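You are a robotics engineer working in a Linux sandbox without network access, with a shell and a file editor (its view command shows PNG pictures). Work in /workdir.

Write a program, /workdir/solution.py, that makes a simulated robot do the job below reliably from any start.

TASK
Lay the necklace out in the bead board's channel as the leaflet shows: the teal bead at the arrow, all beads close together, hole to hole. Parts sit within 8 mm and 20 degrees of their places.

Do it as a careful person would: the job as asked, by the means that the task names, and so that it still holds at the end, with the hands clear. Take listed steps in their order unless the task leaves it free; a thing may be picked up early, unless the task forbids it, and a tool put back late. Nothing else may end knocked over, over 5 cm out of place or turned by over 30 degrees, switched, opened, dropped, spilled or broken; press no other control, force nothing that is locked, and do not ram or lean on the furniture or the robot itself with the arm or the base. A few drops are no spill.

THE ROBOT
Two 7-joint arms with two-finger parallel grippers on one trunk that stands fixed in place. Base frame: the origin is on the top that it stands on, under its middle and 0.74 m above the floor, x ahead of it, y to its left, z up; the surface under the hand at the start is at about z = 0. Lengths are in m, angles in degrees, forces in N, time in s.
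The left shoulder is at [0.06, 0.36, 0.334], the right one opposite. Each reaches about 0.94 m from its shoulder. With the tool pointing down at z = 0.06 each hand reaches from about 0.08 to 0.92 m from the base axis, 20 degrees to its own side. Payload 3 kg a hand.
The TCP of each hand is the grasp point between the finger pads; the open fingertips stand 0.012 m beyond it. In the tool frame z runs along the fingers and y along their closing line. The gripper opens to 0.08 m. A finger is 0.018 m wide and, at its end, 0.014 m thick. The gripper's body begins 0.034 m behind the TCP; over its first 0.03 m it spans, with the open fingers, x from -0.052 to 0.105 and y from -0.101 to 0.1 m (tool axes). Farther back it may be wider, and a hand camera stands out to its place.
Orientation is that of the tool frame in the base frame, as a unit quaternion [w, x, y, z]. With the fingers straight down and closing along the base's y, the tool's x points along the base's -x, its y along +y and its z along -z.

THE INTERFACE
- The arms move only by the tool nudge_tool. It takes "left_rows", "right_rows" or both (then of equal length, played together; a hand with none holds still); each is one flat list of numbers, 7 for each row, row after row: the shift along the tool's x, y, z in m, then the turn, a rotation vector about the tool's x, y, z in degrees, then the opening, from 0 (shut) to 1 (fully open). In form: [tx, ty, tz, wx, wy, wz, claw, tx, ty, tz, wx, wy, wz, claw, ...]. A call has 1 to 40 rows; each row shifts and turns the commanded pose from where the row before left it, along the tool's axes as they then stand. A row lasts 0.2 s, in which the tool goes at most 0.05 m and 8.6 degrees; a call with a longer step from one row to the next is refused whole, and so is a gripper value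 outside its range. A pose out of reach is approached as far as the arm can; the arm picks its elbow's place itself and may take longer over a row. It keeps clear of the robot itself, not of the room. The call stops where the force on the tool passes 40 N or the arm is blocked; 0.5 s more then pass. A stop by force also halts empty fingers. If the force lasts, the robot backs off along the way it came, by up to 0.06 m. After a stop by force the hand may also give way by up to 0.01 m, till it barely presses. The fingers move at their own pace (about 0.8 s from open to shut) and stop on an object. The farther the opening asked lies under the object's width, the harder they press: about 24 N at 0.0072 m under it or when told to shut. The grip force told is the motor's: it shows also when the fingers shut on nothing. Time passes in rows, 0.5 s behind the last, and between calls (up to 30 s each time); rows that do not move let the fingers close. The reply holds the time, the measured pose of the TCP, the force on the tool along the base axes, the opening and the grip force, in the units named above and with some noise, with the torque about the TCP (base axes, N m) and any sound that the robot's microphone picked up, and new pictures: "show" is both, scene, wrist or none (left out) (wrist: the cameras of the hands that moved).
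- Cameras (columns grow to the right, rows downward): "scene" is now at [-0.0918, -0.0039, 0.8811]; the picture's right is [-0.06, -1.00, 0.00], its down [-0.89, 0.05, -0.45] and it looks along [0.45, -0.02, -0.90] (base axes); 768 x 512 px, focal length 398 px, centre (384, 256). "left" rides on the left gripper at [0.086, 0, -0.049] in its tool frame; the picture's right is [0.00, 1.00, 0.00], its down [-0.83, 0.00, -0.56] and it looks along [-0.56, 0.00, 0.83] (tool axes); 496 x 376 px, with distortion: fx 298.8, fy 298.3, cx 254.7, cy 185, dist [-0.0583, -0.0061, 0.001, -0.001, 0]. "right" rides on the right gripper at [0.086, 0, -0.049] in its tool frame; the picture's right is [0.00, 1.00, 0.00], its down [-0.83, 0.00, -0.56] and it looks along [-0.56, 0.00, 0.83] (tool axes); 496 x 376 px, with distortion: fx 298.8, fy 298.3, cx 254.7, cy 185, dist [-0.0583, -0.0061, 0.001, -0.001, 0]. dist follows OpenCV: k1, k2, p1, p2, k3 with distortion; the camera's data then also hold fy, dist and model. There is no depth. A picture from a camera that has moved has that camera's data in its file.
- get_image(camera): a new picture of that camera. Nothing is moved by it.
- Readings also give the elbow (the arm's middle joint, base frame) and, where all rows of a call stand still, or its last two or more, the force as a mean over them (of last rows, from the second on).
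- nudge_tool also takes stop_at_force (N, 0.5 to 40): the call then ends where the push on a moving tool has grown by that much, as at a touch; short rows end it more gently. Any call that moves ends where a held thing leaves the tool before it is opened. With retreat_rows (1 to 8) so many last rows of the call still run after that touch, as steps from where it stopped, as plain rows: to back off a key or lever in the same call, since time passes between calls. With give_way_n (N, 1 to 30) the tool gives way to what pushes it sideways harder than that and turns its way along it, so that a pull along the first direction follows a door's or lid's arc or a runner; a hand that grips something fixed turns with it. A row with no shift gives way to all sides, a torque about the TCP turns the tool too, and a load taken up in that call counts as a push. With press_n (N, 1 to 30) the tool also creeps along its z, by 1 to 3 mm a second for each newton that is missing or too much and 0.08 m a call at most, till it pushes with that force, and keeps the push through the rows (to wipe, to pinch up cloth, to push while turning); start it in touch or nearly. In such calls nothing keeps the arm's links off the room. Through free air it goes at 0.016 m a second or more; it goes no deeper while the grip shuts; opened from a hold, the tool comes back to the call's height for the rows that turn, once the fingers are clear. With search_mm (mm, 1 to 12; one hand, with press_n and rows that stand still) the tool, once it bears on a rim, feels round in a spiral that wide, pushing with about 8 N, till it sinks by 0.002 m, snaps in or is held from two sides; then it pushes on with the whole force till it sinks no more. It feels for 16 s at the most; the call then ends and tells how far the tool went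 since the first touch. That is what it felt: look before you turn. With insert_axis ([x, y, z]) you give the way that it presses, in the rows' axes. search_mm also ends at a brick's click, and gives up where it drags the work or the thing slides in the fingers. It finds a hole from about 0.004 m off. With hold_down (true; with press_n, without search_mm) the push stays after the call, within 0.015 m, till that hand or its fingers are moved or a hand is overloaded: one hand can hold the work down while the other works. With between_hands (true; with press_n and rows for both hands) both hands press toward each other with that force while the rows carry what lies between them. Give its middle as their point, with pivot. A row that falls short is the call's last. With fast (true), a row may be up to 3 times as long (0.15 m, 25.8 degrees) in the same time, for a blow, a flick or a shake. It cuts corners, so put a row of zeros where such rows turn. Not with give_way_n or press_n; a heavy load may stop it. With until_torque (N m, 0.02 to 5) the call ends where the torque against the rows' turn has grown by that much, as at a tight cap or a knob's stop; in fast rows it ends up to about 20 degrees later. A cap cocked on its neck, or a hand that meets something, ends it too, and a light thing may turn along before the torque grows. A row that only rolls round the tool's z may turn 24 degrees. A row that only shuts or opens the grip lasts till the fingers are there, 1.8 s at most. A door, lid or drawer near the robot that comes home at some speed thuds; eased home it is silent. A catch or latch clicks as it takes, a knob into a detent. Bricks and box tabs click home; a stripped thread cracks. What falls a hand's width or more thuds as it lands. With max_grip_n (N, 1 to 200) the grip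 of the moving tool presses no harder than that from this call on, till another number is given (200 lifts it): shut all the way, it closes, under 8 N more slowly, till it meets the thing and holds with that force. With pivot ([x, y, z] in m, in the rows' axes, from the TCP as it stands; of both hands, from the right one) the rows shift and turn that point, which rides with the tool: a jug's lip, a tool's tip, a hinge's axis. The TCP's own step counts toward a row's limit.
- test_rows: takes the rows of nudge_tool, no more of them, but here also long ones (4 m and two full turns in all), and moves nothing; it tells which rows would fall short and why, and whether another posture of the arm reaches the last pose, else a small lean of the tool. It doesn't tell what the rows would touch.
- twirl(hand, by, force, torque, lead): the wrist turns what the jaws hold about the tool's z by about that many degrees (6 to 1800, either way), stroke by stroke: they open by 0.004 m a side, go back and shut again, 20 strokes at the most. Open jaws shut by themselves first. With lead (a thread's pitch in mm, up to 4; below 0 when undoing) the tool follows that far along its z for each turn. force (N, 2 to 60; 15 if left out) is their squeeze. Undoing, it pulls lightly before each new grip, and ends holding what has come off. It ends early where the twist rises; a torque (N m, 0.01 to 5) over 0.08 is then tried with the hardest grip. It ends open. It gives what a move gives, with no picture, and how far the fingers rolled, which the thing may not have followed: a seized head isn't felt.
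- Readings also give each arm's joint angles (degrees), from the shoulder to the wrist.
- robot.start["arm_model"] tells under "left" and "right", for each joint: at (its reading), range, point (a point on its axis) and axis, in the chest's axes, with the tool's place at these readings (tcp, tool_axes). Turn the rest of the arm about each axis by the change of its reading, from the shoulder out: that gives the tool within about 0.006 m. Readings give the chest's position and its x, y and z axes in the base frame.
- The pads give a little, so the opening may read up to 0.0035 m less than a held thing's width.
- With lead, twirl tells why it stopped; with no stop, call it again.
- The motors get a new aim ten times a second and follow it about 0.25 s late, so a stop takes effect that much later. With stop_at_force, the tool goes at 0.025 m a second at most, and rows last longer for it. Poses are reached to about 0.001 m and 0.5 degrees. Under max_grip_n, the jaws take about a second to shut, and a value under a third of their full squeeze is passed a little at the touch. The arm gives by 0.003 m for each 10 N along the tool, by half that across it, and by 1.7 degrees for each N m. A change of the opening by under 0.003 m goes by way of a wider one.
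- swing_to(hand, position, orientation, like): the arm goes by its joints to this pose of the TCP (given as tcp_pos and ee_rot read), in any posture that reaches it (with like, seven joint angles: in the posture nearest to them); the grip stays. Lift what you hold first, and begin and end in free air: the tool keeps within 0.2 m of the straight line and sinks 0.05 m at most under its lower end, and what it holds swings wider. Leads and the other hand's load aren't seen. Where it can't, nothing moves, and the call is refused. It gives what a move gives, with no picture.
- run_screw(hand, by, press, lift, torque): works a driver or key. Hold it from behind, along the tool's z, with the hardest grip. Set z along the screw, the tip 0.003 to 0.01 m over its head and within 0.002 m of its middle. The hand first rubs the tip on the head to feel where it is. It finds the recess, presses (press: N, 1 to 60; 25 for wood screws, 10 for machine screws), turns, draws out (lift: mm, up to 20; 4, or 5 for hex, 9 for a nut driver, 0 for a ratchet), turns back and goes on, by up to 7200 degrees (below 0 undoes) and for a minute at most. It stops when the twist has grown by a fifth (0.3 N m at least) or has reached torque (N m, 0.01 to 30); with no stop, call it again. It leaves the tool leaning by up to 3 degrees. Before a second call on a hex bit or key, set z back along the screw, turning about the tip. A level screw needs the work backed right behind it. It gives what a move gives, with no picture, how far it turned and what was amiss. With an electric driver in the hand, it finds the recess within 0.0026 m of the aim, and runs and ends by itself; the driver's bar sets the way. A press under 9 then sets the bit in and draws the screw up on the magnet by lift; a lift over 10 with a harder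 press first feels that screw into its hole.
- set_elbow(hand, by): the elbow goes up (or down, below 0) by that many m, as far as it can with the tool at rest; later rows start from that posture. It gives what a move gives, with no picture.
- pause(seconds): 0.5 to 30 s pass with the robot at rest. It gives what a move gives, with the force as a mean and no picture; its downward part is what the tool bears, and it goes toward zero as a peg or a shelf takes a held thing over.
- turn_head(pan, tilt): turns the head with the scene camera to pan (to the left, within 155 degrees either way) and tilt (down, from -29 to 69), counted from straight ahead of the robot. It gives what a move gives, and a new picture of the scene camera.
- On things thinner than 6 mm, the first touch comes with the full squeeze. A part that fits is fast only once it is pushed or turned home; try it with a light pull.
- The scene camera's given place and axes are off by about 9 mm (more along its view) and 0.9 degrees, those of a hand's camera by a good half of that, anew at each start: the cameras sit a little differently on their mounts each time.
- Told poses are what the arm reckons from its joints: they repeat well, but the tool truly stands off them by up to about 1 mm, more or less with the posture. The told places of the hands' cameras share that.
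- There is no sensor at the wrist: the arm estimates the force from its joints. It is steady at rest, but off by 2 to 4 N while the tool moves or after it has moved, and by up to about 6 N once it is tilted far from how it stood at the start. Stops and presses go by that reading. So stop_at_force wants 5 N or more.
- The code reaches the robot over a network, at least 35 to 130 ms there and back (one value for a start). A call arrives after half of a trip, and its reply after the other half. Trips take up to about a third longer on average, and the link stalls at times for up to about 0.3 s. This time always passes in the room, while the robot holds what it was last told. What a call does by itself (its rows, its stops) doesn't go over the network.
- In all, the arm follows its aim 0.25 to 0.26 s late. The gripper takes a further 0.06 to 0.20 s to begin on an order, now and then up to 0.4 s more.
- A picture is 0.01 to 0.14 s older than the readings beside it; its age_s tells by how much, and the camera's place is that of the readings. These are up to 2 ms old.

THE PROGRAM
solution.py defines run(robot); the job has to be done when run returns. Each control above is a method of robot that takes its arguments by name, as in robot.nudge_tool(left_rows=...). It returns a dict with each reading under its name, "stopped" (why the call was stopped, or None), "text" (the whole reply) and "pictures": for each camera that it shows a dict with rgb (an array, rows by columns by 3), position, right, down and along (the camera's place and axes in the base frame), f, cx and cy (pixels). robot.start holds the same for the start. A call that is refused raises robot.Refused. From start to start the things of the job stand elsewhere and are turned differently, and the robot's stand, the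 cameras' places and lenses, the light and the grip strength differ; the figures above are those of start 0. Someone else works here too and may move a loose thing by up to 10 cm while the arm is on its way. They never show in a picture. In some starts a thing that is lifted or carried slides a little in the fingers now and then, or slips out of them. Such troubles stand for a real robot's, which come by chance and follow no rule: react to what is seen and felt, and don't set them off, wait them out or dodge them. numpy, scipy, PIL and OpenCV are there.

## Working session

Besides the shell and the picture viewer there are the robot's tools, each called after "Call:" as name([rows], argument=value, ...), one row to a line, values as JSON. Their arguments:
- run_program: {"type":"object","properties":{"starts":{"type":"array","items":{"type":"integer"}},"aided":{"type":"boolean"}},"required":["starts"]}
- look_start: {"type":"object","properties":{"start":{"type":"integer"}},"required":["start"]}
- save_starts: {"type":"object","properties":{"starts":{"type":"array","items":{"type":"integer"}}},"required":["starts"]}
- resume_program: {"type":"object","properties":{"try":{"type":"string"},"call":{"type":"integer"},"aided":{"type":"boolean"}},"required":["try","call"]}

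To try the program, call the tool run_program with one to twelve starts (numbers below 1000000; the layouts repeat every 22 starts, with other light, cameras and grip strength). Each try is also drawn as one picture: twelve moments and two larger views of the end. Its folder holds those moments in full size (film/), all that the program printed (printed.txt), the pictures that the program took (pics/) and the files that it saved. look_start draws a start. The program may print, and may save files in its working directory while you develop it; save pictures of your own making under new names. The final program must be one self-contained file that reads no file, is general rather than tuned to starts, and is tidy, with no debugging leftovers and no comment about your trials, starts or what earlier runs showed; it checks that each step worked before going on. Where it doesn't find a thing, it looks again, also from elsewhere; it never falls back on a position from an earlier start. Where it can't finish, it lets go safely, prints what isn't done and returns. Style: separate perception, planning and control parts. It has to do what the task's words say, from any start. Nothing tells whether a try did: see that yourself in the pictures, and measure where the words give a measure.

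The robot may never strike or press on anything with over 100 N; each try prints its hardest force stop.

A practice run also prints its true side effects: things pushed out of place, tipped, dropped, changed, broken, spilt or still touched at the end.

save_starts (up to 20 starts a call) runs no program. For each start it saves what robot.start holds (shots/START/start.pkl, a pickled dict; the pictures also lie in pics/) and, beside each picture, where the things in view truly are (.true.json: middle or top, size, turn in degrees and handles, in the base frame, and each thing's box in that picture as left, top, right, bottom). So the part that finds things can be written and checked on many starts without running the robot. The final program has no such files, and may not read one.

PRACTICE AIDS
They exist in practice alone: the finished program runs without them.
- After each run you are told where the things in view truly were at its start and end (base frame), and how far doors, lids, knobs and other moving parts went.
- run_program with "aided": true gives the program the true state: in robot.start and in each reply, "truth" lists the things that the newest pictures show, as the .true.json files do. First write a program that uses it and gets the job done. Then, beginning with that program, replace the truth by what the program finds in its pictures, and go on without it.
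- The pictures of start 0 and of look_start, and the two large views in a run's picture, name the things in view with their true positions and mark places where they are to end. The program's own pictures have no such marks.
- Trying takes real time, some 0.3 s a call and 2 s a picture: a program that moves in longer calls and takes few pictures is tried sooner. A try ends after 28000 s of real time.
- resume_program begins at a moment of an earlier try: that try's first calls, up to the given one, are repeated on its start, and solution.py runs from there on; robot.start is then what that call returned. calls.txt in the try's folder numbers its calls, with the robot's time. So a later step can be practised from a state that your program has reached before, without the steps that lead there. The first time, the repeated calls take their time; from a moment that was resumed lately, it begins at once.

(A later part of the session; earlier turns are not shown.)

```bash
cd /workdir; wc -l src/*.py dev/shim.py; cat src/00_head.py src/10_geom.py src/15_bench.py
```

```text
   64 src/00_head.py
  113 src/10_geom.py
  142 src/15_bench.py
  148 src/20_view.py
  146 src/30_board.py
   39 src/35_furniture.py
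  205 src/40_fit.py
   72 src/45_spot.py
  122 src/50_routes.py
  275 src/55_moves.py
  160 src/70_control.py
  278 src/80_job.py
   75 dev/shim.py
 1839 total
"""Lay the leaflet's necklace out in the bead board's channel.

The parts, in order: the job's data, geometry, perception, planning, control
and the job itself.  Lengths are in m and angles in degrees unless noted.
"""
from collections import Counter, namedtuple
from dataclasses import dataclass, field
from functools import lru_cache
from heapq import heappop, heappush, merge
from itertools import islice

import cv2
import numpy as np
from scipy.optimize import least_squares
from scipy.spatial.transform import Rotation

# =============================================================================
# The job's data
# =============================================================================

# half: half the length along the hole; radius: at the waist; face: radius of the flat ends;
# place: arc length from the arrow, as the leaflet shows it; ribs: how plainly lines run
# along it; tone: its brightness beside the bench, its redness and its yellowness.
Kind = namedtuple("Kind", "name half radius face place ribs tone")
KINDS = [
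    Kind("teal", 0.0160, 0.0140, 0.0087, 0.0, 0.1, (-0.25, -0.82, -0.38)),
    Kind("gold", 0.0085, 0.0100, 0.0062, 0.0266, 0.5, (0.03, 0.14, 0.62)),
    Kind("red", 0.0120, 0.0120, 0.0074, 0.0491, 0.1, (-0.55, 0.94, 0.56)),
    Kind("white", 0.0095, 0.0105, 0.0065, 0.0726, 0.5, (0.32, 0.04, 0.11)),
    Kind("blue", 0.0115, 0.0110, 0.0068, 0.0956, 0.1, (-0.55, -0.18, -0.72)),
    Kind("orange", 0.0095, 0.0100, 0.0062, 0.1186, 0.2, (-0.32, 0.48, 1.23)),
    Kind("green", 0.0105, 0.0095, 0.0059, 0.1403, 0.1, (-0.43, -0.55, 0.26)),
    Kind("purple", 0.0090, 0.0090, 0.0056, 0.1612, 0.2, (-0.45, 0.51, -0.40)),
    Kind("black", 0.0090, 0.0085, 0.0053, 0.1803, 0.1, (-0.93, 0.05, 0.04)),
    Kind("pink", 0.0090, 0.0080, 0.0050, 0.1993, 0.1, (0.0, 0.46, 0.10)),
]
HOLE_RADIUS = 0.0017

# The bead board, in its own frame: the arrow points along -y.
BOARD_HALF = np.array([0.122, 0.1075])
MAT_HALF = np.array([0.112, 0.0975])
MAT_HEIGHT = 0.020
BEND_RADIUS, BEND_CENTRE = 0.085, 0.0125
CHANNEL_DEPTH, SEAT_SLOPE = 0.0035, 1.12    # a bead's middle is SEAT_SLOPE radii above the channel's bottom
ARROW = np.array([[0.0, -0.060], [0.008, -0.0395], [-0.008, -0.0395]])

TRAY_HALF, TRAY_HEIGHT = np.array([0.11, 0.075]), 0.013
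LEAFLET_HALF_WIDTH, LEAFLET_HEIGHT, LEAFLET_RUN = 0.21, 0.275, 0.158
BACK_HALF = 0.40    # where the part of the bench begins in which the leaflet stands

# Where the hands don't go: the stores at the back of the bench, and the walls.
BACK_ROW, BACK_ROW_HEIGHT, BACK_WALL, SIDE_WALL, SIDE_WALL_START = 0.60, 0.12, 0.73, 0.60, 0.42

# The hand, in the tool frame.
CAMERA_MOUNT = np.array([0.086, 0.0, -0.049])
CAMERA_SIGHT = np.array([-0.56, 0.0, 0.83])
FINGER_TIP, FINGER_HALF_WIDTH, FINGER_THICKNESS, FULL_OPENING = 0.012, 0.009, 0.014, 0.08

# The arms.  Twist is the tool's yaw, counted from "camera towards the shoulder".
SIDES = {"left": 1, "right": -1}
SHOULDERS = {side: np.array([0.06, 0.36 * sign, 0.334]) for side, sign in SIDES.items()}
MID_TWIST, TWIST_RANGE = {"left": -45.0, "right": 45.0}, 150.0
WRIST_BACK, WRIST_OFFSET, WRIST_NEAREST, WRIST_FARTHEST = 0.207, 0.088, 0.24, 0.70
REST_JOINTS = [0.0, -38.0, 0.0, 120.0, 0.0, 98.0, 0.0]

# =============================================================================
# Geometry
# =============================================================================

UP = np.array([0.0, 0.0, 1.0])


class Pose(namedtuple("Pose", "p R")):
    """The tool's place and axes, or a whole batch of them."""

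    def pick(self, index):
        return Pose(self.p[index], self.R[index])


def unit(v):
    return v / np.linalg.norm(v, axis=-1, keepdims=True)


def wrap(angle):
    return (angle + 180.0) % 360.0 - 180.0


def heading(v):
    return np.degrees(np.arctan2(v[..., 1], v[..., 0]))


def level(yaw):
    """The level unit vector with this heading."""
    yaw = np.radians(yaw)
    return np.stack([np.cos(yaw), np.sin(yaw), np.zeros_like(yaw)], -1)


def turn(vector):
    """The rotation matrix of a rotation vector in degrees."""
    return cv2.Rodrigues(np.radians(np.asarray(vector, float)))[0]


def turn_between(first, second):
    """The rotation vector, in degrees and in the first frame, that leads to the second."""
    return np.degrees(Rotation.from_matrix(first.T @ second).as_rotvec())


def line_angle(a, b):
    """The angle between two undirected unit vectors."""
    return np.degrees(np.arccos(np.clip(np.abs(a @ b), 0.0, 1.0)))


def tool_axes(yaw, pitch):
    """Fingers down, the camera's side towards yaw; a pitch above 0 lifts the camera's side."""
    yaw, pitch = np.broadcast_arrays(np.asarray(yaw, float), np.radians(pitch))
    ahead, cos, sin = level(yaw), np.cos(pitch)[..., None], np.sin(pitch)[..., None]
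    return np.stack([ahead * cos + UP * sin, np.cross(ahead, UP), ahead * sin - UP * cos], -1)


def pose_with(point, in_tool, axes):
    """The tool's pose that has these axes and brings a point of the tool to a point of the room."""
    return Pose(point - np.einsum("...ij,...j->...i", axes, in_tool), axes)


def shifted(pose, shift):
    return Pose(pose.p + shift, pose.R)


def raised(pose, height):
    return shifted(pose, UP * max(height - pose.p[2], 0.0))


def combinations(*choices):
    """One flat array for each list of choices, together holding every combination."""
    return [values.ravel() for values in np.meshgrid(*choices, indexing="ij")]


def box_distance(local, half):
    """The signed distance of points from a rectangle about the origin."""
    over = np.abs(local) - half
    return np.linalg.norm(np.maximum(over, 0), axis=-1) + np.minimum(over.max(-1), 0)


@dataclass
class Frame:
    """Where a thing that stands level is."""
    origin: np.ndarray
    yaw: float

    @property
    def axes(self):
        return turn([0, 0, self.yaw])

    def to_world(self, points):
        points = np.asarray(points, float)
        return points @ self.axes[:, :points.shape[-1]].T + self.origin

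    def to_local(self, points):
        return (np.asarray(points, float) - self.origin) @ self.axes


def channel_point(arc, inset=0.0):
    """Board coordinates at an arc length from the arrow, inset towards the board's middle."""
    arc = np.asarray(arc, float)
    angle = np.clip(arc / BEND_RADIUS, -np.pi / 2, np.pi / 2)
    straight = np.abs(arc) - np.abs(angle) * BEND_RADIUS
    radius = BEND_RADIUS - inset
    return np.stack([radius * np.sin(angle), BEND_CENTRE - radius * np.cos(angle) + straight], -1)


def channel_yaw(arc):
    return np.degrees(np.clip(arc / BEND_RADIUS, -np.pi / 2, np.pi / 2))


TICK_NUMBERS = np.array([k for k in range(-21, 22) if k])
TICKS = channel_point(TICK_NUMBERS * 0.01, np.where(TICK_NUMBERS % 5 == 0, 0.020, 0.017))



# =============================================================================
# What is known of the bench
# =============================================================================

@dataclass(frozen=True)
class Slot:
    """A bead's place in the channel, on the one (way = 1) or the other (-1) side of the arrow."""
    kind: Kind
    way: int

    @property
    def arc(self):
        return self.way * self.kind.place

    @property
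    def name(self):
        return "the %s bead%s" % (self.kind.name, "" if not self.arc else " on the right" if self.way > 0 else " on the left")

    def centre(self, board):
        return board.to_world(np.append(channel_point(self.arc), SEAT_SLOPE * self.kind.radius - CHANNEL_DEPTH))

    def direction(self, board):
        """The channel's direction here, towards its right end."""
        return level(board.yaw + channel_yaw(self.arc))


SLOTS = [Slot(kind, way) for kind in KINDS for way in ((1, -1) if kind.place else (1,))]
ROW = sorted(SLOTS, key=lambda slot: slot.arc)


@dataclass(eq=False)
class Bead:
    """A bead; its axis is known only after a close look, its slot once it lies there."""
    kind: Kind
    centre: np.ndarray
    axis: np.ndarray = None
    slot: Slot = None

    def distance(self, points):
        offset = points - self.centre
        if self.axis is None:
            return np.linalg.norm(offset, axis=-1) - np.hypot(self.kind.half, self.kind.face) - 0.001
        along = offset @ self.axis
        across = np.linalg.norm(offset - along[..., None] * self.axis, axis=-1)
        return np.maximum(np.abs(along) - self.kind.half, across - girth(self.kind, along))


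def girth(kind, along):
    """A bead's radius this far from its waist."""
    return np.sqrt(kind.radius ** 2 - (kind.radius ** 2 - kind.face ** 2) * np.minimum((along / kind.half) ** 2, 1))


def extent(kind, cosine):
    """How far a bead reaches from its middle in a direction with this cosine to its axis."""
    along, cosine = np.linspace(0, kind.half, 8), np.minimum(np.abs(cosine), 1)[..., None]
    return (along * cosine + girth(kind, along) * np.sqrt(1 - cosine ** 2)).max(-1)


# How far things may be off their supposed places.
HEIGHT_DOUBT, BEAD_DOUBT, EDGE_DOUBT, LEAFLET_DOUBT = 0.0005, 0.0009, 0.002, 0.004


@dataclass
class Bench:
    """The things on the bench, and the poses at which a hand has had a mishap."""
    board: Frame = None
    leaflet: Frame = None
    trays: list = field(default_factory=list)
    beads: list = field(default_factory=list)
    mishaps: list = field(default_factory=list)

    def bead_in(self, slot):
        return next((bead for bead in self.beads if bead.slot == slot), None)

    def empty_slots(self):
        return [slot for slot in SLOTS if not self.bead_in(slot)]

    def slabs(self):
        """The board and the trays: their tops' frames and their half sizes."""
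        return [(tray, TRAY_HALF) for tray in self.trays] + ([(self.board, BOARD_HALF)] if self.board else [])

    def ground(self, point):
        """The height of what lies under a point."""
        return max([0.0] + [frame.origin[2] for frame, half in self.slabs()
                            if box_distance(frame.to_local(point)[:2], half) < 0])

    def leaflet_distance(self, points):
        """How far points are from the leaflet; until it is found, from anywhere it may stand."""
        if self.leaflet:
            back, aside, up = np.moveaxis(self.leaflet.to_local(points), -1, 0)
        else:
            back, aside, up = points[..., 0] - BACK_HALF, 0.0, points[..., 2]
        front = (up * LEAFLET_RUN - back * LEAFLET_HEIGHT) / np.hypot(LEAFLET_RUN, LEAFLET_HEIGHT)
        return np.maximum(front, np.maximum(np.abs(aside) - LEAFLET_HALF_WIDTH, up - LEAFLET_HEIGHT))

    def hides(self, point, eye):
        """Whether the leaflet or the robot stands between a point and the eye."""
        line = np.linspace(point, eye, 40)
        return self.leaflet_distance(line).min() < 0 or robot_distance(line).min() < 0

    def room(self, points, radii, without=None):
        """The gap between balls and the things on the bench, as a multiple of the doubt about those."""
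        x, y, z = np.moveaxis(points, -1, 0)
        radii = np.broadcast_to(radii, z.shape)
        stores = np.maximum(BACK_ROW - x, z - BACK_ROW_HEIGHT)
        walls = np.maximum(np.minimum(BACK_WALL - x, SIDE_WALL - np.abs(y)), SIDE_WALL_START - x)
        room = (np.minimum(self.leaflet_distance(points), np.minimum(stores, walls)) - radii) / LEAFLET_DOUBT
        room = np.minimum(room, np.minimum((z - radii) / HEIGHT_DOUBT, (robot_distance(points) - radii) / EDGE_DOUBT))
        for frame, half in self.slabs():
            local = frame.to_local(points)
            beside, above = box_distance(local[..., :2], half) - radii, local[..., 2] - radii
            room = np.minimum(room, np.maximum(beside / EDGE_DOUBT, above / HEIGHT_DOUBT))
        low = np.nonzero(z - radii < 0.06)
        for bead in self.beads:
            if bead is not without:
                near = tuple(np.compress(np.hypot(x[low] - bead.centre[0], y[low] - bead.centre[1]) < 0.045, low, 1))
                room[near] = np.minimum(room[near], (bead.distance(points[near]) - radii[near]) / BEAD_DOUBT)
        return room

    def wariness(self, poses):
        """How much poses are like those of earlier mishaps."""
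        total = np.zeros(len(poses.p))
        for mishap in self.mishaps:
            turned = np.hypot(line_angle(poses.R[..., 1], mishap.R[:, 1]), line_angle(poses.R[..., 2], mishap.R[:, 2]))
            total += 4 * np.exp(-(np.linalg.norm(poses.p - mishap.p, axis=1) / 0.012) ** 2 - (turned / 20) ** 2)
        return total


def pillar_distance(points):
    """How far points are from the columns under the shoulders and from the head's post."""
    x, y, z = np.moveaxis(points, -1, 0)
    column = np.maximum(np.hypot(x - SHOULDERS["left"][0], np.abs(y) - SHOULDERS["left"][1]) - 0.074, z - 0.4)
    return np.minimum(column, np.hypot(x, y) - 0.03)


def robot_distance(points):
    """How far points are from those pillars and from their feet."""
    x, y, z = np.moveaxis(points, -1, 0)
    feet = np.minimum(np.maximum(x - 0.08, np.abs(np.abs(y) - SHOULDERS["left"][1]) - 0.097), np.hypot(x, y) - 0.052)
    return np.minimum(pillar_distance(points), np.maximum(feet, z - 0.02))
```

```bash
cd /workdir; cat src/50_routes.py src/55_moves.py
```

```text
# =============================================================================
# Planning: room for the hand, reach and routes
# =============================================================================

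def balls(xs, ys, zs, radius):
    return np.column_stack(combinations(xs, ys, zs, [radius]))


# The hand as balls (x, y, z, radius) in the tool frame; a finger's y counts from its pad.
FINGER = np.vstack([
    balls(np.linspace(-1, 1, 5) * FINGER_HALF_WIDTH, [0.0, 0.007, FINGER_THICKNESS], [FINGER_TIP], 0.0005),
    balls(np.linspace(-1, 1, 3) * FINGER_HALF_WIDTH, [0.0, 0.015], [0.003], 0.0005),
    balls([-0.0095, 0.0095], [0.0, 0.019], [-0.008], 0.001),
    balls([-0.0105, 0.0105], [0.0, 0.025], [-0.022], 0.001)])
BODY = np.vstack([
    balls([-0.016, 0.016], np.linspace(-0.094, 0.094, 13), [-0.042], 0.011),
    balls([-0.016, 0.016], np.linspace(-0.08, 0.08, 5), [-0.085], 0.024),
    balls([-0.047], [-0.011, 0.0, 0.011], [-0.046, -0.062], 0.007),
    balls([0.093], [-0.009, 0.009], [-0.052], 0.007),
    balls([0.080, 0.095], [0.0], [-0.064], 0.014),
    balls([0.0], [0.0], [-0.13], 0.055),
    balls([0.0], [0.0], [-0.21, -0.28], 0.075)])
BODY_MARGIN, FINGER_MARGIN = 0.027, 0.0305    # the arm keeps these balls this far from the pillars
HELD_BEAD = balls([0.0], [0.0], [0.006], 0.018)


def hand_room(bench, poses, inner, outer, without=None, loaded=False):
    """The least room around the hand at each pose, while its opening is anywhere from inner to outer."""
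    finger = np.tile(FINGER, (len(poses.p), 1, 1))
    finger[..., 1] += np.where(FINGER[:, 1] == 0, np.reshape(inner, (-1, 1)), np.reshape(outer, (-1, 1))) / 2
    rest = np.vstack([BODY, HELD_BEAD]) if loaded else BODY
    hand = np.concatenate([finger, finger * [1, -1, 1, 1], np.tile(rest, (len(poses.p), 1, 1))], axis=1)
    points = hand[..., :3] @ poses.R.transpose(0, 2, 1) + poses.p[:, None]
    margins = np.repeat([FINGER_MARGIN, BODY_MARGIN, 0.0], [2 * len(FINGER), len(BODY), loaded])
    own = pillar_distance(points) - hand[..., 3] - margins
    return np.minimum(bench.room(points, hand[..., 3], without), own / HEIGHT_DOUBT).min(1)


def to_polar(side, pose):
    """Radius and bearing about the shoulder, height, twist, and the lean as a rotation vector's x and y."""
    offset = pose.p - SHOULDERS[side]
    bearing = heading(offset)
    fingers = pose.R[..., 2]
    hinge = np.cross(-UP, fingers)
    lean = hinge / np.sinc(np.arccos(np.clip(-fingers[..., 2:], -1, 1)) / np.pi)
    upright = Rotation.from_rotvec(-lean).apply(np.array(pose.R[..., 0]))
    twist = wrap(heading(upright) - bearing - 180 - MID_TWIST[side]) + MID_TWIST[side]
    lean = (lean[..., 0] + 1j * lean[..., 1]) * np.exp(-1j * np.radians(bearing))
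    return np.stack([np.hypot(offset[..., 0], offset[..., 1]), bearing, pose.p[..., 2], twist, lean.real, lean.imag], -1)


def from_polar(side, values):
    radius, bearing, height, twist, lean_x, lean_y = np.moveaxis(np.asarray(values, float), -1, 0)
    place = SHOULDERS[side] * [1, 1, 0] + level(bearing) * radius[..., None] + UP * height[..., None]
    lean = level(bearing) * lean_x[..., None] + level(bearing + 90) * lean_y[..., None]
    return Pose(place, Rotation.from_rotvec(lean).as_matrix() @ tool_axes(twist + bearing + 180, 0.0))


def strain(side, poses):
    """How awkward poses are for an arm: about 0 well inside its reach, infinite outside."""
    fingers = poses.R[..., 2]
    wrist = poses.p - WRIST_BACK * fingers - SHOULDERS[side]
    outward = unit(wrist * [1, 1, 0])
    wrist = wrist - WRIST_OFFSET * unit(outward - fingers * (outward * fingers).sum(-1, keepdims=True))
    spare = np.minimum((wrist * outward).sum(-1) - WRIST_NEAREST, WRIST_FARTHEST - np.linalg.norm(wrist, axis=-1))
    twist = np.abs(to_polar(side, poses)[..., 3] - MID_TWIST[side]) / TWIST_RANGE
    return np.where((spare > 0) & (twist < 1), np.exp(-np.abs(spare) / 0.025) + twist ** 8, np.inf)


def steps_between(poses):
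    """The shifts and turns, each in the tool's axes as they then stand, that lead from pose to pose."""
    before = poses.R[:-1].transpose(0, 2, 1)
    return np.hstack([np.einsum("nij,nj->ni", before, np.diff(poses.p, axis=0)),
                      np.degrees(Rotation.from_matrix(before @ poses.R[1:]).as_rotvec())])


def sweep(side, waypoints, step=0.04):
    """Poses through the waypoints, a row apart, on arcs about the shoulder."""
    corners = [to_polar(side, pose) for pose in waypoints]
    values = [corners[0]]
    for first, second in zip(corners, corners[1:]):
        probe = steps_between(from_polar(side, np.linspace(first, second, 9)))
        rows = 8 * max(np.linalg.norm(probe[:, :3], axis=1).max() / step, np.linalg.norm(probe[:, 3:], axis=1).max() / 8.0)
        if rows > 1e-4:
            values.extend(np.linspace(first, second, int(np.ceil(rows)) + 1)[1:])
    return from_polar(side, values + values[-1:])


def drawn_in(side, pose):
    """The upright pose nearest to the shoulder on the same bearing."""
    values = to_polar(side, pose)
    return from_polar(side, [WRIST_NEAREST + WRIST_OFFSET + 0.01, *values[1:4], 0.0, 0.0])


CARRY_HEIGHT, AMPLE_ROOM = 0.072, 3.0


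def routes(bench, side, start, goal, opening, held=None):
    """Lists of waypoints from start to goal that have room: the lowest and most direct first, tight ones last."""
    tight = []
    for height in (CARRY_HEIGHT, 0.10, 0.15, 0.22, 0.33):
        ends = [raised(start, height), raised(goal, height)]
        near, ahead = [drawn_in(side, end) for end in ends], [shifted(end, [0.08, 0.0, 0.0]) for end in ends]
        for detour in ([], near[:1], near[1:], near, ahead[:1], ahead[1:], ahead):
            path = sweep(side, [ends[0], *detour, ends[1]], 0.015)
            room = hand_room(bench, path, opening, opening, held, held is not None)
            if room.min() >= min(AMPLE_ROOM, room[0], room[-1]) - 0.3:
                yield [ends[0], *detour, ends[1], goal]
            elif room.min() >= min(1.0, room[0] - 0.5, room[-1] - 0.5):
                tight.append([ends[0], *detour, ends[1], goal])
    yield from tight


def rest_pose(side):
    return from_polar(side, [0.34, 0.0, 0.55, 0.0, 0.0, 0.0])


def aimed_pose(target, distance, yaw, pitch):
    """The pose whose camera has the target in the middle of its picture."""
    return pose_with(target, CAMERA_MOUNT + distance * CAMERA_SIGHT, tool_axes(yaw, pitch))


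# =============================================================================
# Planning: where to look from, how to take a bead and how to set it down
# =============================================================================

PITCHES = np.r_[-38.0, -35:51:5, 53, 56, 59]
LOOK_OPENING, RELEASE_GAP, RELEASE_HEIGHT, SLIDE = 0.04, 0.0025, 0.0004, 0.005


class Grip(namedtuple("Grip", "hold axis width")):
    """A held bead's middle and axis in the tool frame, and its width between the pads; or a batch of these."""

    def pick(self, index):
        return Grip(self.hold[index], self.axis[index], self.width[index])

    def repeat(self, count):
        return Grip(np.tile(self.hold, (count, 1)), np.tile(self.axis, (count, 1)), np.full(count, self.width))


# opening: that of the fingers on the way down; slot: None for a stop on the mat.
Move = namedtuple("Move", "side grasp opening grip release slot")


def cheapest_first(cost, room_of, group):
    """Costs and indices by rising cost, tight room counting as a cost; only the best of each group."""
    order = np.argsort(cost)[:np.isfinite(cost).sum()]
    waiting, taken = [], []
    while len(order):
        part, order = order[:300], order[300:]
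        part = part[~np.isin(group[part], taken)]
        for index, room in zip(part, room_of(part)):
            if room > -0.7:
                heappush(waiting, (cost[index] + 1.5 * max(2 - room, 0) ** 2, index))
        while waiting and (not len(order) or waiting[0][0] <= cost[order[0]]):
            total, index = heappop(waiting)
            if group[index] not in taken:
                taken.append(group[index])
                yield total, index


def roomy_poses(bench, poses, cost, opening, group):
    """Those of the poses that leave ample room, best first."""
    def room_of(part):
        return np.where(hand_room(bench, poses.pick(part), opening, opening) > AMPLE_ROOM, np.inf, -np.inf)

    return (poses.pick(index) for _, index in cheapest_first(cost, room_of, group))


def upright_strain(side, point):
    """How awkward it is for an arm to work at a point with the fingers straight down."""
    yaw = heading(point - SHOULDERS[side]) + 180 + MID_TWIST[side]
    return np.minimum(strain(side, Pose(point, tool_axes(yaw, 0.0))), 4.0)


def calibration_poses(side, board, twist):
    """Views of the board from several heights and sides, all turned by the twist."""
    yaw = heading(board.origin - SHOULDERS[side]) + 180
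    return [aimed_pose(board.origin, distance, yaw + (around + twist) * SIDES[side], pitch)
            for distance, around, pitch in ((0.33, 0, 34), (0.25, 70, 20), (0.15, 0, 0), (0.25, -60, 20), (0.2, -140, 0))]


def survey_poses(side):
    """Views straight down that cover this arm's half of the bench."""
    sign = SIDES[side]
    return [pose_with(np.array([x, y * sign, z]), CAMERA_MOUNT, tool_axes(180 + yaw * sign, 34.0)) for x, y, z, yaw in
            ((0.24, 0.42, 0.35, 0), (0.44, 0.36, 0.39, 0), (0.40, 0.08, 0.39, -30), (0.18, 0.14, 0.35, -60))]


def search_points():
    """Points all over the bench, each with the arm that is to look there."""
    return [(side, np.array([x, y * sign, MAT_HEIGHT])) for side, sign in SIDES.items()
            for x in (0.02, 0.22, 0.42) for y in (0.05, 0.25, 0.48)]


def overview_poses(bench, side, target, distance=0.27):
    """Poses, best first, that show a point of the bench and what lies around it."""
    yaw, pitch = combinations(np.arange(0, 360, 15), (0, 17, 34))
    poses = aimed_pose(target, distance, yaw, pitch)
    hidden = [bench.hides(target, eye) for eye in poses.p + poses.R @ CAMERA_MOUNT]
    return roomy_poses(bench, poses, np.where(hidden, np.inf, strain(side, poses) - pitch / 25), FULL_OPENING, yaw // 45)


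def viewpoints(bench, side, bead, now, earlier):
    """Poses for a close look at a bead, best first: unlike the earlier views, and into its hole unless it is in the row."""
    yaw, pitch, back = combinations(np.arange(0, 360, 15), (-20, -10, 0, 15, 30, 45), (0.048, 0.07, 0.11, 0.16))
    poses = pose_with(bead.centre, np.column_stack([0.053 - 0.68 * back, 0 * back, back]), tool_axes(yaw, pitch))
    lines = unit(poses.p + poses.R @ CAMERA_MOUNT - bead.centre)
    sight = bead.centre + lines[:, None] * np.linspace(0.015, 0.11, 20)[:, None]
    cost = (strain(side, poses) + (back - 0.048) / 0.025 + ((pitch + 5) / 30) ** 2
            + np.abs(to_polar(side, poses)[:, 3] - to_polar(side, now)[3]) / 200)
    for share in (0.3, 0.6, 0.9):
        cost += bench.room(sight, share * bead.kind.radius, bead).min(1) < 0
    if bead.axis is not None:
        cost += np.abs(lines @ bead.axis) * (4 if bead.slot else -2)
    for view in earlier:
        cost += 6 * np.maximum(1 - line_angle(lines, unit(view.place - bead.centre)) / 50, 0)
    return roomy_poses(bench, poses, cost, LOOK_OPENING, yaw)


class Grasps:
    """The ways in which an arm can take a bead, and what speaks against each; bold ones include the pads' edges."""

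    def __init__(self, bench, side, bead, bold):
        self.bench, self.side, self.bead = bench, side, bead
        yaws, pitches = combinations(heading(bead.axis) + np.arange(0, 360, 10), PITCHES)
        stances = np.flatnonzero(np.isfinite(strain(side, pose_with(bead.centre, 0.006 * UP, tool_axes(yaws, pitches)))))
        depths = (0.008, 0.006, 0.0045, 0.003) + (0.001, *np.array([-0.1, -0.25, -0.4]) * bead.kind.radius) * bold
        self.stance, aside, depth, gap = combinations(
            stances, np.arange(-2 - 2 * bold, 3 + 2 * bold) * 0.0025, depths, (0.006, 0.003))
        axes = tool_axes(yaws[self.stance], pitches[self.stance])
        hold, axis = np.column_stack([aside, 0 * aside, FINGER_TIP - depth]), bead.axis @ axes
        self.grips = Grip(hold, axis, 2 * extent(bead.kind, axis[:, 1]))
        self.poses = pose_with(bead.centre, hold, axes)
        self.opening = self.grips.width + 2 * gap
        self.askew = np.degrees(np.arcsin(np.minimum(np.abs(axis[:, 1]), 1)))
        off_middle = np.abs(aside) + 0.3 * bead.kind.half * np.sin(np.radians(2 * self.askew))
        self.cost = (strain(side, self.poses) + bench.wariness(self.poses) + (pitches[self.stance] / 25) ** 2
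                     + 0.6 * (off_middle / 0.005) ** 3 + ((0.008 - depth) / 0.005) ** 3 + 0.5 * (gap < 0.005))

    def room(self, index):
        return hand_room(self.bench, self.poses.pick(index), self.grips.width[index], self.opening[index], self.bead)

    def move(self, index, release, slot):
        return Move(self.side, self.poses.pick(index), self.opening[index], self.grips.pick(index), release, slot)


def release_room(bench, bead, grips, poses):
    return hand_room(bench, poses, grips.width - 0.0015, grips.width + 2 * RELEASE_GAP, bead)


def level_pitch(axis):
    """The tool's pitch at which a held bead's axis is level."""
    return (np.degrees(np.arctan2(axis[..., 2], axis[..., 0])) + 90) % 180 - 90


def seat_poses(centre, direction, grips, pitch):
    """The poses that bring held beads to a centre, the camera's end of their axes towards a direction."""
    axis = np.einsum("...ij,...j->...i", tool_axes(0.0, pitch), grips.axis)
    yaw = heading(direction) - heading(axis * np.where(axis[..., :1] < 0, -1, 1))
    return pose_with(centre + UP * RELEASE_HEIGHT, grips.hold, tool_axes(yaw, pitch))


def direct_moves(bench, side, bead, slot):
    """Costs and moves, best first, that take the bead straight to its slot."""
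    grasps = Grasps(bench, side, bead, bold=False)
    index, facing = combinations(np.flatnonzero(grasps.askew < 46), [1, -1])
    grips = grasps.grips.pick(index)
    pitch = np.clip(level_pitch(grips.axis), PITCHES[0], PITCHES[-1])
    tilt = np.abs(pitch - level_pitch(grips.axis))
    releases = seat_poses(slot.centre(bench.board), facing[:, None] * slot.direction(bench.board), grips, pitch)
    cost = (grasps.cost[index] + (grasps.askew[index] / 12) ** 2 + strain(side, releases) + bench.wariness(releases)
            + (pitch / 25) ** 2 + np.where(tilt < 8, tilt / 4, np.inf) + 0.6 * (facing * slot.arc < 0))

    def room_of(part):
        room = release_room(bench, bead, grips.pick(part), releases.pick(part))
        room[room > -1] = np.minimum(room[room > -1], grasps.room(index[part[room > -1]]))
        return room

    for total, best in cheapest_first(cost, room_of, grasps.stance[index] * 2 + (facing < 0)):
        yield total, grasps.move(index[best], releases.pick(best), slot)


def in_the_middle(board, points):
    """Whether points are over the mat's flat middle."""
    local = board.to_local(points)
    return (np.hypot(local[..., 0], np.minimum(local[..., 1] - BEND_CENTRE, 0)) < 0.048) & (local[..., 1] < 0.08)


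def mat_releases(bench, side, bead, grip, slot):
    """Poses, best first, that lay a held bead on a free spot in the mat's flat middle."""
    local = np.column_stack(combinations(np.linspace(-0.04, 0.04, 5), np.linspace(-0.03, 0.07, 6)))
    spots = bench.board.to_world(local)
    ease = np.min([upright_strain(arm, spots) + upright_strain(arm, slot.centre(bench.board)) for arm in SIDES], axis=0)
    ease += np.where(in_the_middle(bench.board, spots), np.linalg.norm(local - [0.0, 0.02], axis=1) / 0.05, np.inf)
    for other in bench.beads:
        gap = np.linalg.norm((spots - other.centre)[:, :2], axis=1)
        ease += 2 * (gap < 0.01) if other is bead else np.where(gap < 0.028, np.inf, 3 * (gap < 0.042))

    spot, yaw, pitch = combinations(np.arange(len(spots)), np.arange(0, 360, 20), PITCHES)
    axes = tool_axes(yaw, pitch)
    axis = axes @ grip.axis
    poses = pose_with(spots[spot] + UP * (extent(bead.kind, axis[:, 2:]) + RELEASE_HEIGHT), grip.hold, axes)
    cost = (strain(side, poses) + bench.wariness(poses) + ease[spot]
            + (axis[:, 2] / 0.3) ** 2 + (pitch / 30) ** 2 + 0.4 * axis[:, 1] ** 2)

    def room_of(part):
        return release_room(bench, bead, grip.repeat(len(part)), poses.pick(part))

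    return (poses.pick(best) for _, best in cheapest_first(cost, room_of, yaw // 60))


def stopover_moves(bench, side, bead, slot):
    """Costs and moves, best first, that take the bead any way they can and lay it on the mat."""
    grasps = Grasps(bench, side, bead, bold=True)
    rise = np.abs(grasps.grips.axis @ tool_axes(0.0, PITCHES)[:, 2].T)
    cost = grasps.cost + 1.5 * np.sin(np.radians(2 * grasps.askew)) ** 2 + ((rise / 0.3) ** 2 + (PITCHES / 30) ** 2).min(1)
    for total, best in cheapest_first(cost, grasps.room, grasps.stance):
        for release in islice(mat_releases(bench, side, bead, grasps.grips.pick(best), slot), 2):
            yield total, grasps.move(best, release, None)


def plan_moves(bench, bead, slot, at_work):
    """Moves that bring the bead to its slot or else onto the mat, best first."""
    def plans(planner, side, surcharge):
        surcharge += 0.4 * (side != at_work)
        yield surcharge, None
        for cost, move in islice(planner(bench, side, bead, slot), 24):
            yield surcharge + cost, move

    choices = [plans(stopover_moves, side, 100.0 if in_the_middle(bench.board, bead.centre) else 4.0) for side in SIDES]
    if bead.kind is slot.kind and not in_the_way(bench, slot, bead):
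        choices += [plans(direct_moves, side, 0.0) for side in SIDES]
    return (move for _, move in merge(*choices, key=lambda plan: plan[0]) if move)


def in_the_way(bench, slot, bead):
    """The other loose beads that lie in a slot or too near it for the fingers."""
    def blocks(other):
        offset, along = other.centre - slot.centre(bench.board), slot.direction(bench.board)
        return (abs(offset @ along) < slot.kind.half + other.kind.half + SLIDE + 0.002
                and np.linalg.norm(np.cross(offset, along)) < slot.kind.radius + other.kind.radius + 0.02
                and bench.ground(other.centre) == MAT_HEIGHT and not in_the_middle(bench.board, other.centre))

    return [other for other in bench.beads if other is not bead and other.slot is None and blocks(other)]


def hemming_in(bench, bead):
    """The loose beads close around a bead, the nearest first."""
    gaps = {other: np.linalg.norm(other.centre - bead.centre) for other in bench.beads if other is not bead and not other.slot}
    return [other for other in sorted(gaps, key=gaps.get) if gaps[other] < 0.06]


def candidates(bench, slot):
    """The loose beads for a slot: first the one that has less far to go here than to the slot opposite."""
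    here, opposite = (Slot(slot.kind, way).centre(bench.board) for way in (slot.way, -slot.way))
    return sorted((bead for bead in bench.beads if bead.kind is slot.kind and bead.slot is None),
                  key=lambda bead: np.linalg.norm(bead.centre - here) / np.linalg.norm(bead.centre - opposite))


def neighbours(bench, slot):
    """The placed beads to the left and to the right of a slot; None for each that is missing."""
    index = ROW.index(slot)
    return [bench.bead_in(ROW[other]) if 0 <= other < len(ROW) else None for other in (index - 1, index + 1)]


def drift(board, bead):
    """How far a placed bead lies to the right of its place, along the channel."""
    return (bead.centre - bead.slot.centre(board)) @ bead.slot.direction(board)


def cramping(bench, slot):
    """The neighbour that has to come out for a bead to fit between two others, if any."""
    left, right = neighbours(bench, slot)
    if left and right and drift(bench.board, left) - drift(bench.board, right) > 0.0015:
        return left if drift(bench.board, left) > -drift(bench.board, right) else right
    return None


def seating(bench, move):
    """The way down into a slot: beside a single neighbour and then up to it, or midway between two."""
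    centre, along = move.slot.centre(bench.board), move.slot.direction(bench.board)
    pitch = np.degrees(np.arcsin(move.release.R[2, 0]))
    release = seat_poses(centre, along * np.sign(along @ move.release.R[:, 0]), move.grip, pitch)
    left, right = neighbours(bench, move.slot)
    if left and right:
        release = shifted(release, along * (drift(bench.board, left) + drift(bench.board, right)) / 2)
    landing = shifted(release, along * SLIDE * (bool(left) - bool(right)))
    return [shifted(landing, UP * 0.025), shifted(landing, UP * 0.0008), release]


def is_seated(board, slot, bead, lenient):
    """Whether a bead lies in the slot, well within what the job allows."""
    miss, angle = np.linalg.norm(bead.centre - slot.centre(board)), line_angle(bead.axis, slot.direction(board))
    return miss < 0.0045 and angle < 15 if lenient else miss < 0.003 and angle < 11
```

```bash
cd /workdir; cat src/70_control.py
```

```text
# =============================================================================
# Control
# =============================================================================

HOVER, PAD_GIVE = 0.04, 0.0013


class Trouble(Exception):
    """A step didn't work: an arm didn't get where it was to go, or a thing isn't where it was."""


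class NoWay(Trouble):
    """There is nothing to try for a step."""


class Arm:
    """One arm: moves that are checked on arrival, the fingers and the hand's camera."""

    def __init__(self, robot, side):
        self.robot, self.side, self.camera = robot, side, Camera()
        self.readings = robot.start
        self.aim = self.pose
        self.claw = 1.0
        self.resting = False

    @property
    def pose(self):
        w, x, y, z = self.readings[self.side + "_ee_rot"]
        return Pose(np.array(self.readings[self.side + "_tcp_pos"], float), Rotation.from_quat([x, y, z, w]).as_matrix())

    @property
    def opening(self):
        return self.readings[self.side + "_opening"]

    @property
    def holding(self):
        return self.claw == 0 and self.opening > 0.008

    @property
    def swivel(self):
        """How far the upper arm is turned about its length."""
        return abs(self.readings[self.side + "_joint angles"][2])

    @property
    def contorted(self):
        return self.swivel > 90 or abs(self.readings[self.side + "_joint angles"][4]) > 110

    def look(self):
        picture = self.robot.get_image(camera=self.side)["pictures"][self.side]
        return View(picture, self.camera, self.pose, self.opening)

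    def _rows(self, steps):
        return {self.side + "_rows": np.column_stack([steps, np.full(len(steps), self.claw)]).ravel().tolist()}

    def can_follow(self, waypoints):
        path = sweep(self.side, [self.aim, *waypoints])
        path = path.pick(np.unique(np.linspace(0, len(path.p) - 1, 41).round().astype(int)))
        try:
            return "every row is in reach" in self.robot.test_rows(**self._rows(steps_between(path)))["text"]
        except self.robot.Refused:
            return False

    def follow(self, waypoints, step=0.04, **options):
        """Go through the waypoints; raises Trouble unless the tool arrives."""
        self.resting = False
        path = sweep(self.side, [self.aim, *waypoints], step)
        for first in range(0, len(path.p) - 1, 40):
            part = path.pick(np.s_[first:first + 41])
            self.readings = self.robot.nudge_tool(**self._rows(steps_between(part)), **options)
            self._arrive(part.pick(-1))

    def creep(self, waypoints):
        """Go slowly through the waypoints, stopping at a touch.  False if that ends short of the last one."""
        try:
            self.follow(waypoints, 0.004, stop_at_force=14)
        except Trouble:
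            return np.linalg.norm(self.pose.p - waypoints[-1].p) < 0.002
        return True

    def rise(self, height):
        """Go up to a height: straight, or else slanting away from the nearer shoulder."""
        away = level(heading(self.aim.p - SHOULDERS["left" if self.aim.p[1] > 0 else "right"]))
        for slant in (0.0, 0.5, 1.5, -0.5):
            goal = shifted(self.aim, (UP + slant * away) * max(height - self.aim.p[2], 0.0))
            if self.can_follow([goal]):
                return self.follow([goal], 0.012)
        raise Trouble("the %s arm is stuck" % self.side)

    def lift(self):
        self.rise(self.aim.p[2] + HOVER)

    def release(self):
        """Open the fingers a little and take them up."""
        self.set_opening(self.opening + PAD_GIVE + 2 * RELEASE_GAP)
        self.lift()

    def raise_elbow(self, swivel):
        """Bring the elbow back up if it has wandered by more than this."""
        for _ in range(2):
            if swivel < self.swivel and not self.contorted:
                self.readings = self.robot.set_elbow(hand=self.side, by=0.3)

    def _arrive(self, goal):
        """Keep track of the commanded pose, from which the next rows count."""
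        miss, twist = self.pose.p - goal.p, turn_between(goal.R, self.pose.R)
        if self.readings["stopped"] or np.linalg.norm(miss) > 0.006 or np.linalg.norm(twist) > 3:
            self.aim = self.pose
            raise Trouble(self.readings["stopped"] or "the %s arm fell short" % self.side)
        self.aim = Pose(goal.p + 0.4 * miss, goal.R @ turn(0.4 * twist))

    def set_opening(self, opening):
        self.claw = min(opening / FULL_OPENING, 1.0)
        self.readings = self.robot.nudge_tool(**self._rows(np.zeros((1, 6))))

    def travel(self, bench, goal, opening=None, held=None):
        """Go to the goal over everything on the bench, setting the fingers meanwhile.  False if there is no way."""
        widest = max(self.opening, opening or 0.0)
        for route in islice(routes(bench, self.side, self.aim, goal, widest, held), 3):
            if self.can_follow(route):
                self.claw = min(opening / FULL_OPENING, 1.0) if opening else self.claw
                self.follow(route, 0.02 if held else 0.04)
                return True
        return False

    def look_from(self, bench, poses, opening=None, held=None):
        """A view from the first of the poses that can be reached, or None."""
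        return next((self.look() for pose in islice(poses, 6) if self.travel(bench, pose, opening, held)), None)

    def views_from(self, bench, poses):
        """A view from each of the poses that can be reached."""
        return (self.look() for pose in poses if self.travel(bench, pose, FULL_OPENING))

    def rest(self, bench):
        """Go up out of the way, into a plain posture."""
        if self.resting:
            return
        goal = rest_pose(self.side)
        if not self.travel(bench, goal):
            self._back_out()
        if self.contorted or np.linalg.norm(self.pose.p - goal.p) > 0.01:
            x, y, z, w = Rotation.from_matrix(goal.R).as_quat().tolist()
            try:
                self.readings = self.robot.swing_to(hand=self.side, position=goal.p.tolist(),
                                                    orientation=[w, x, y, z], like=REST_JOINTS)
            except self.robot.Refused as refusal:
                raise Trouble(str(refusal)) from refusal
            self._arrive(goal)
        self.raise_elbow(20)
        self.resting = True

    def _back_out(self):
        """Get the tool high above the bench, stretching a tightly folded arm first."""
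        values = to_polar(self.side, raised(self.aim, CARRY_HEIGHT))
        stretched = from_polar(self.side, [max(values[0], 0.37), *values[1:]])
        for route in ([raised(self.aim, 0.36)], [stretched, raised(stretched, 0.36)], [raised(self.aim, 0.2)]):
            if self.can_follow(route):
                return self.follow(route)
        raise Trouble("the %s arm is stuck" % self.side)
```

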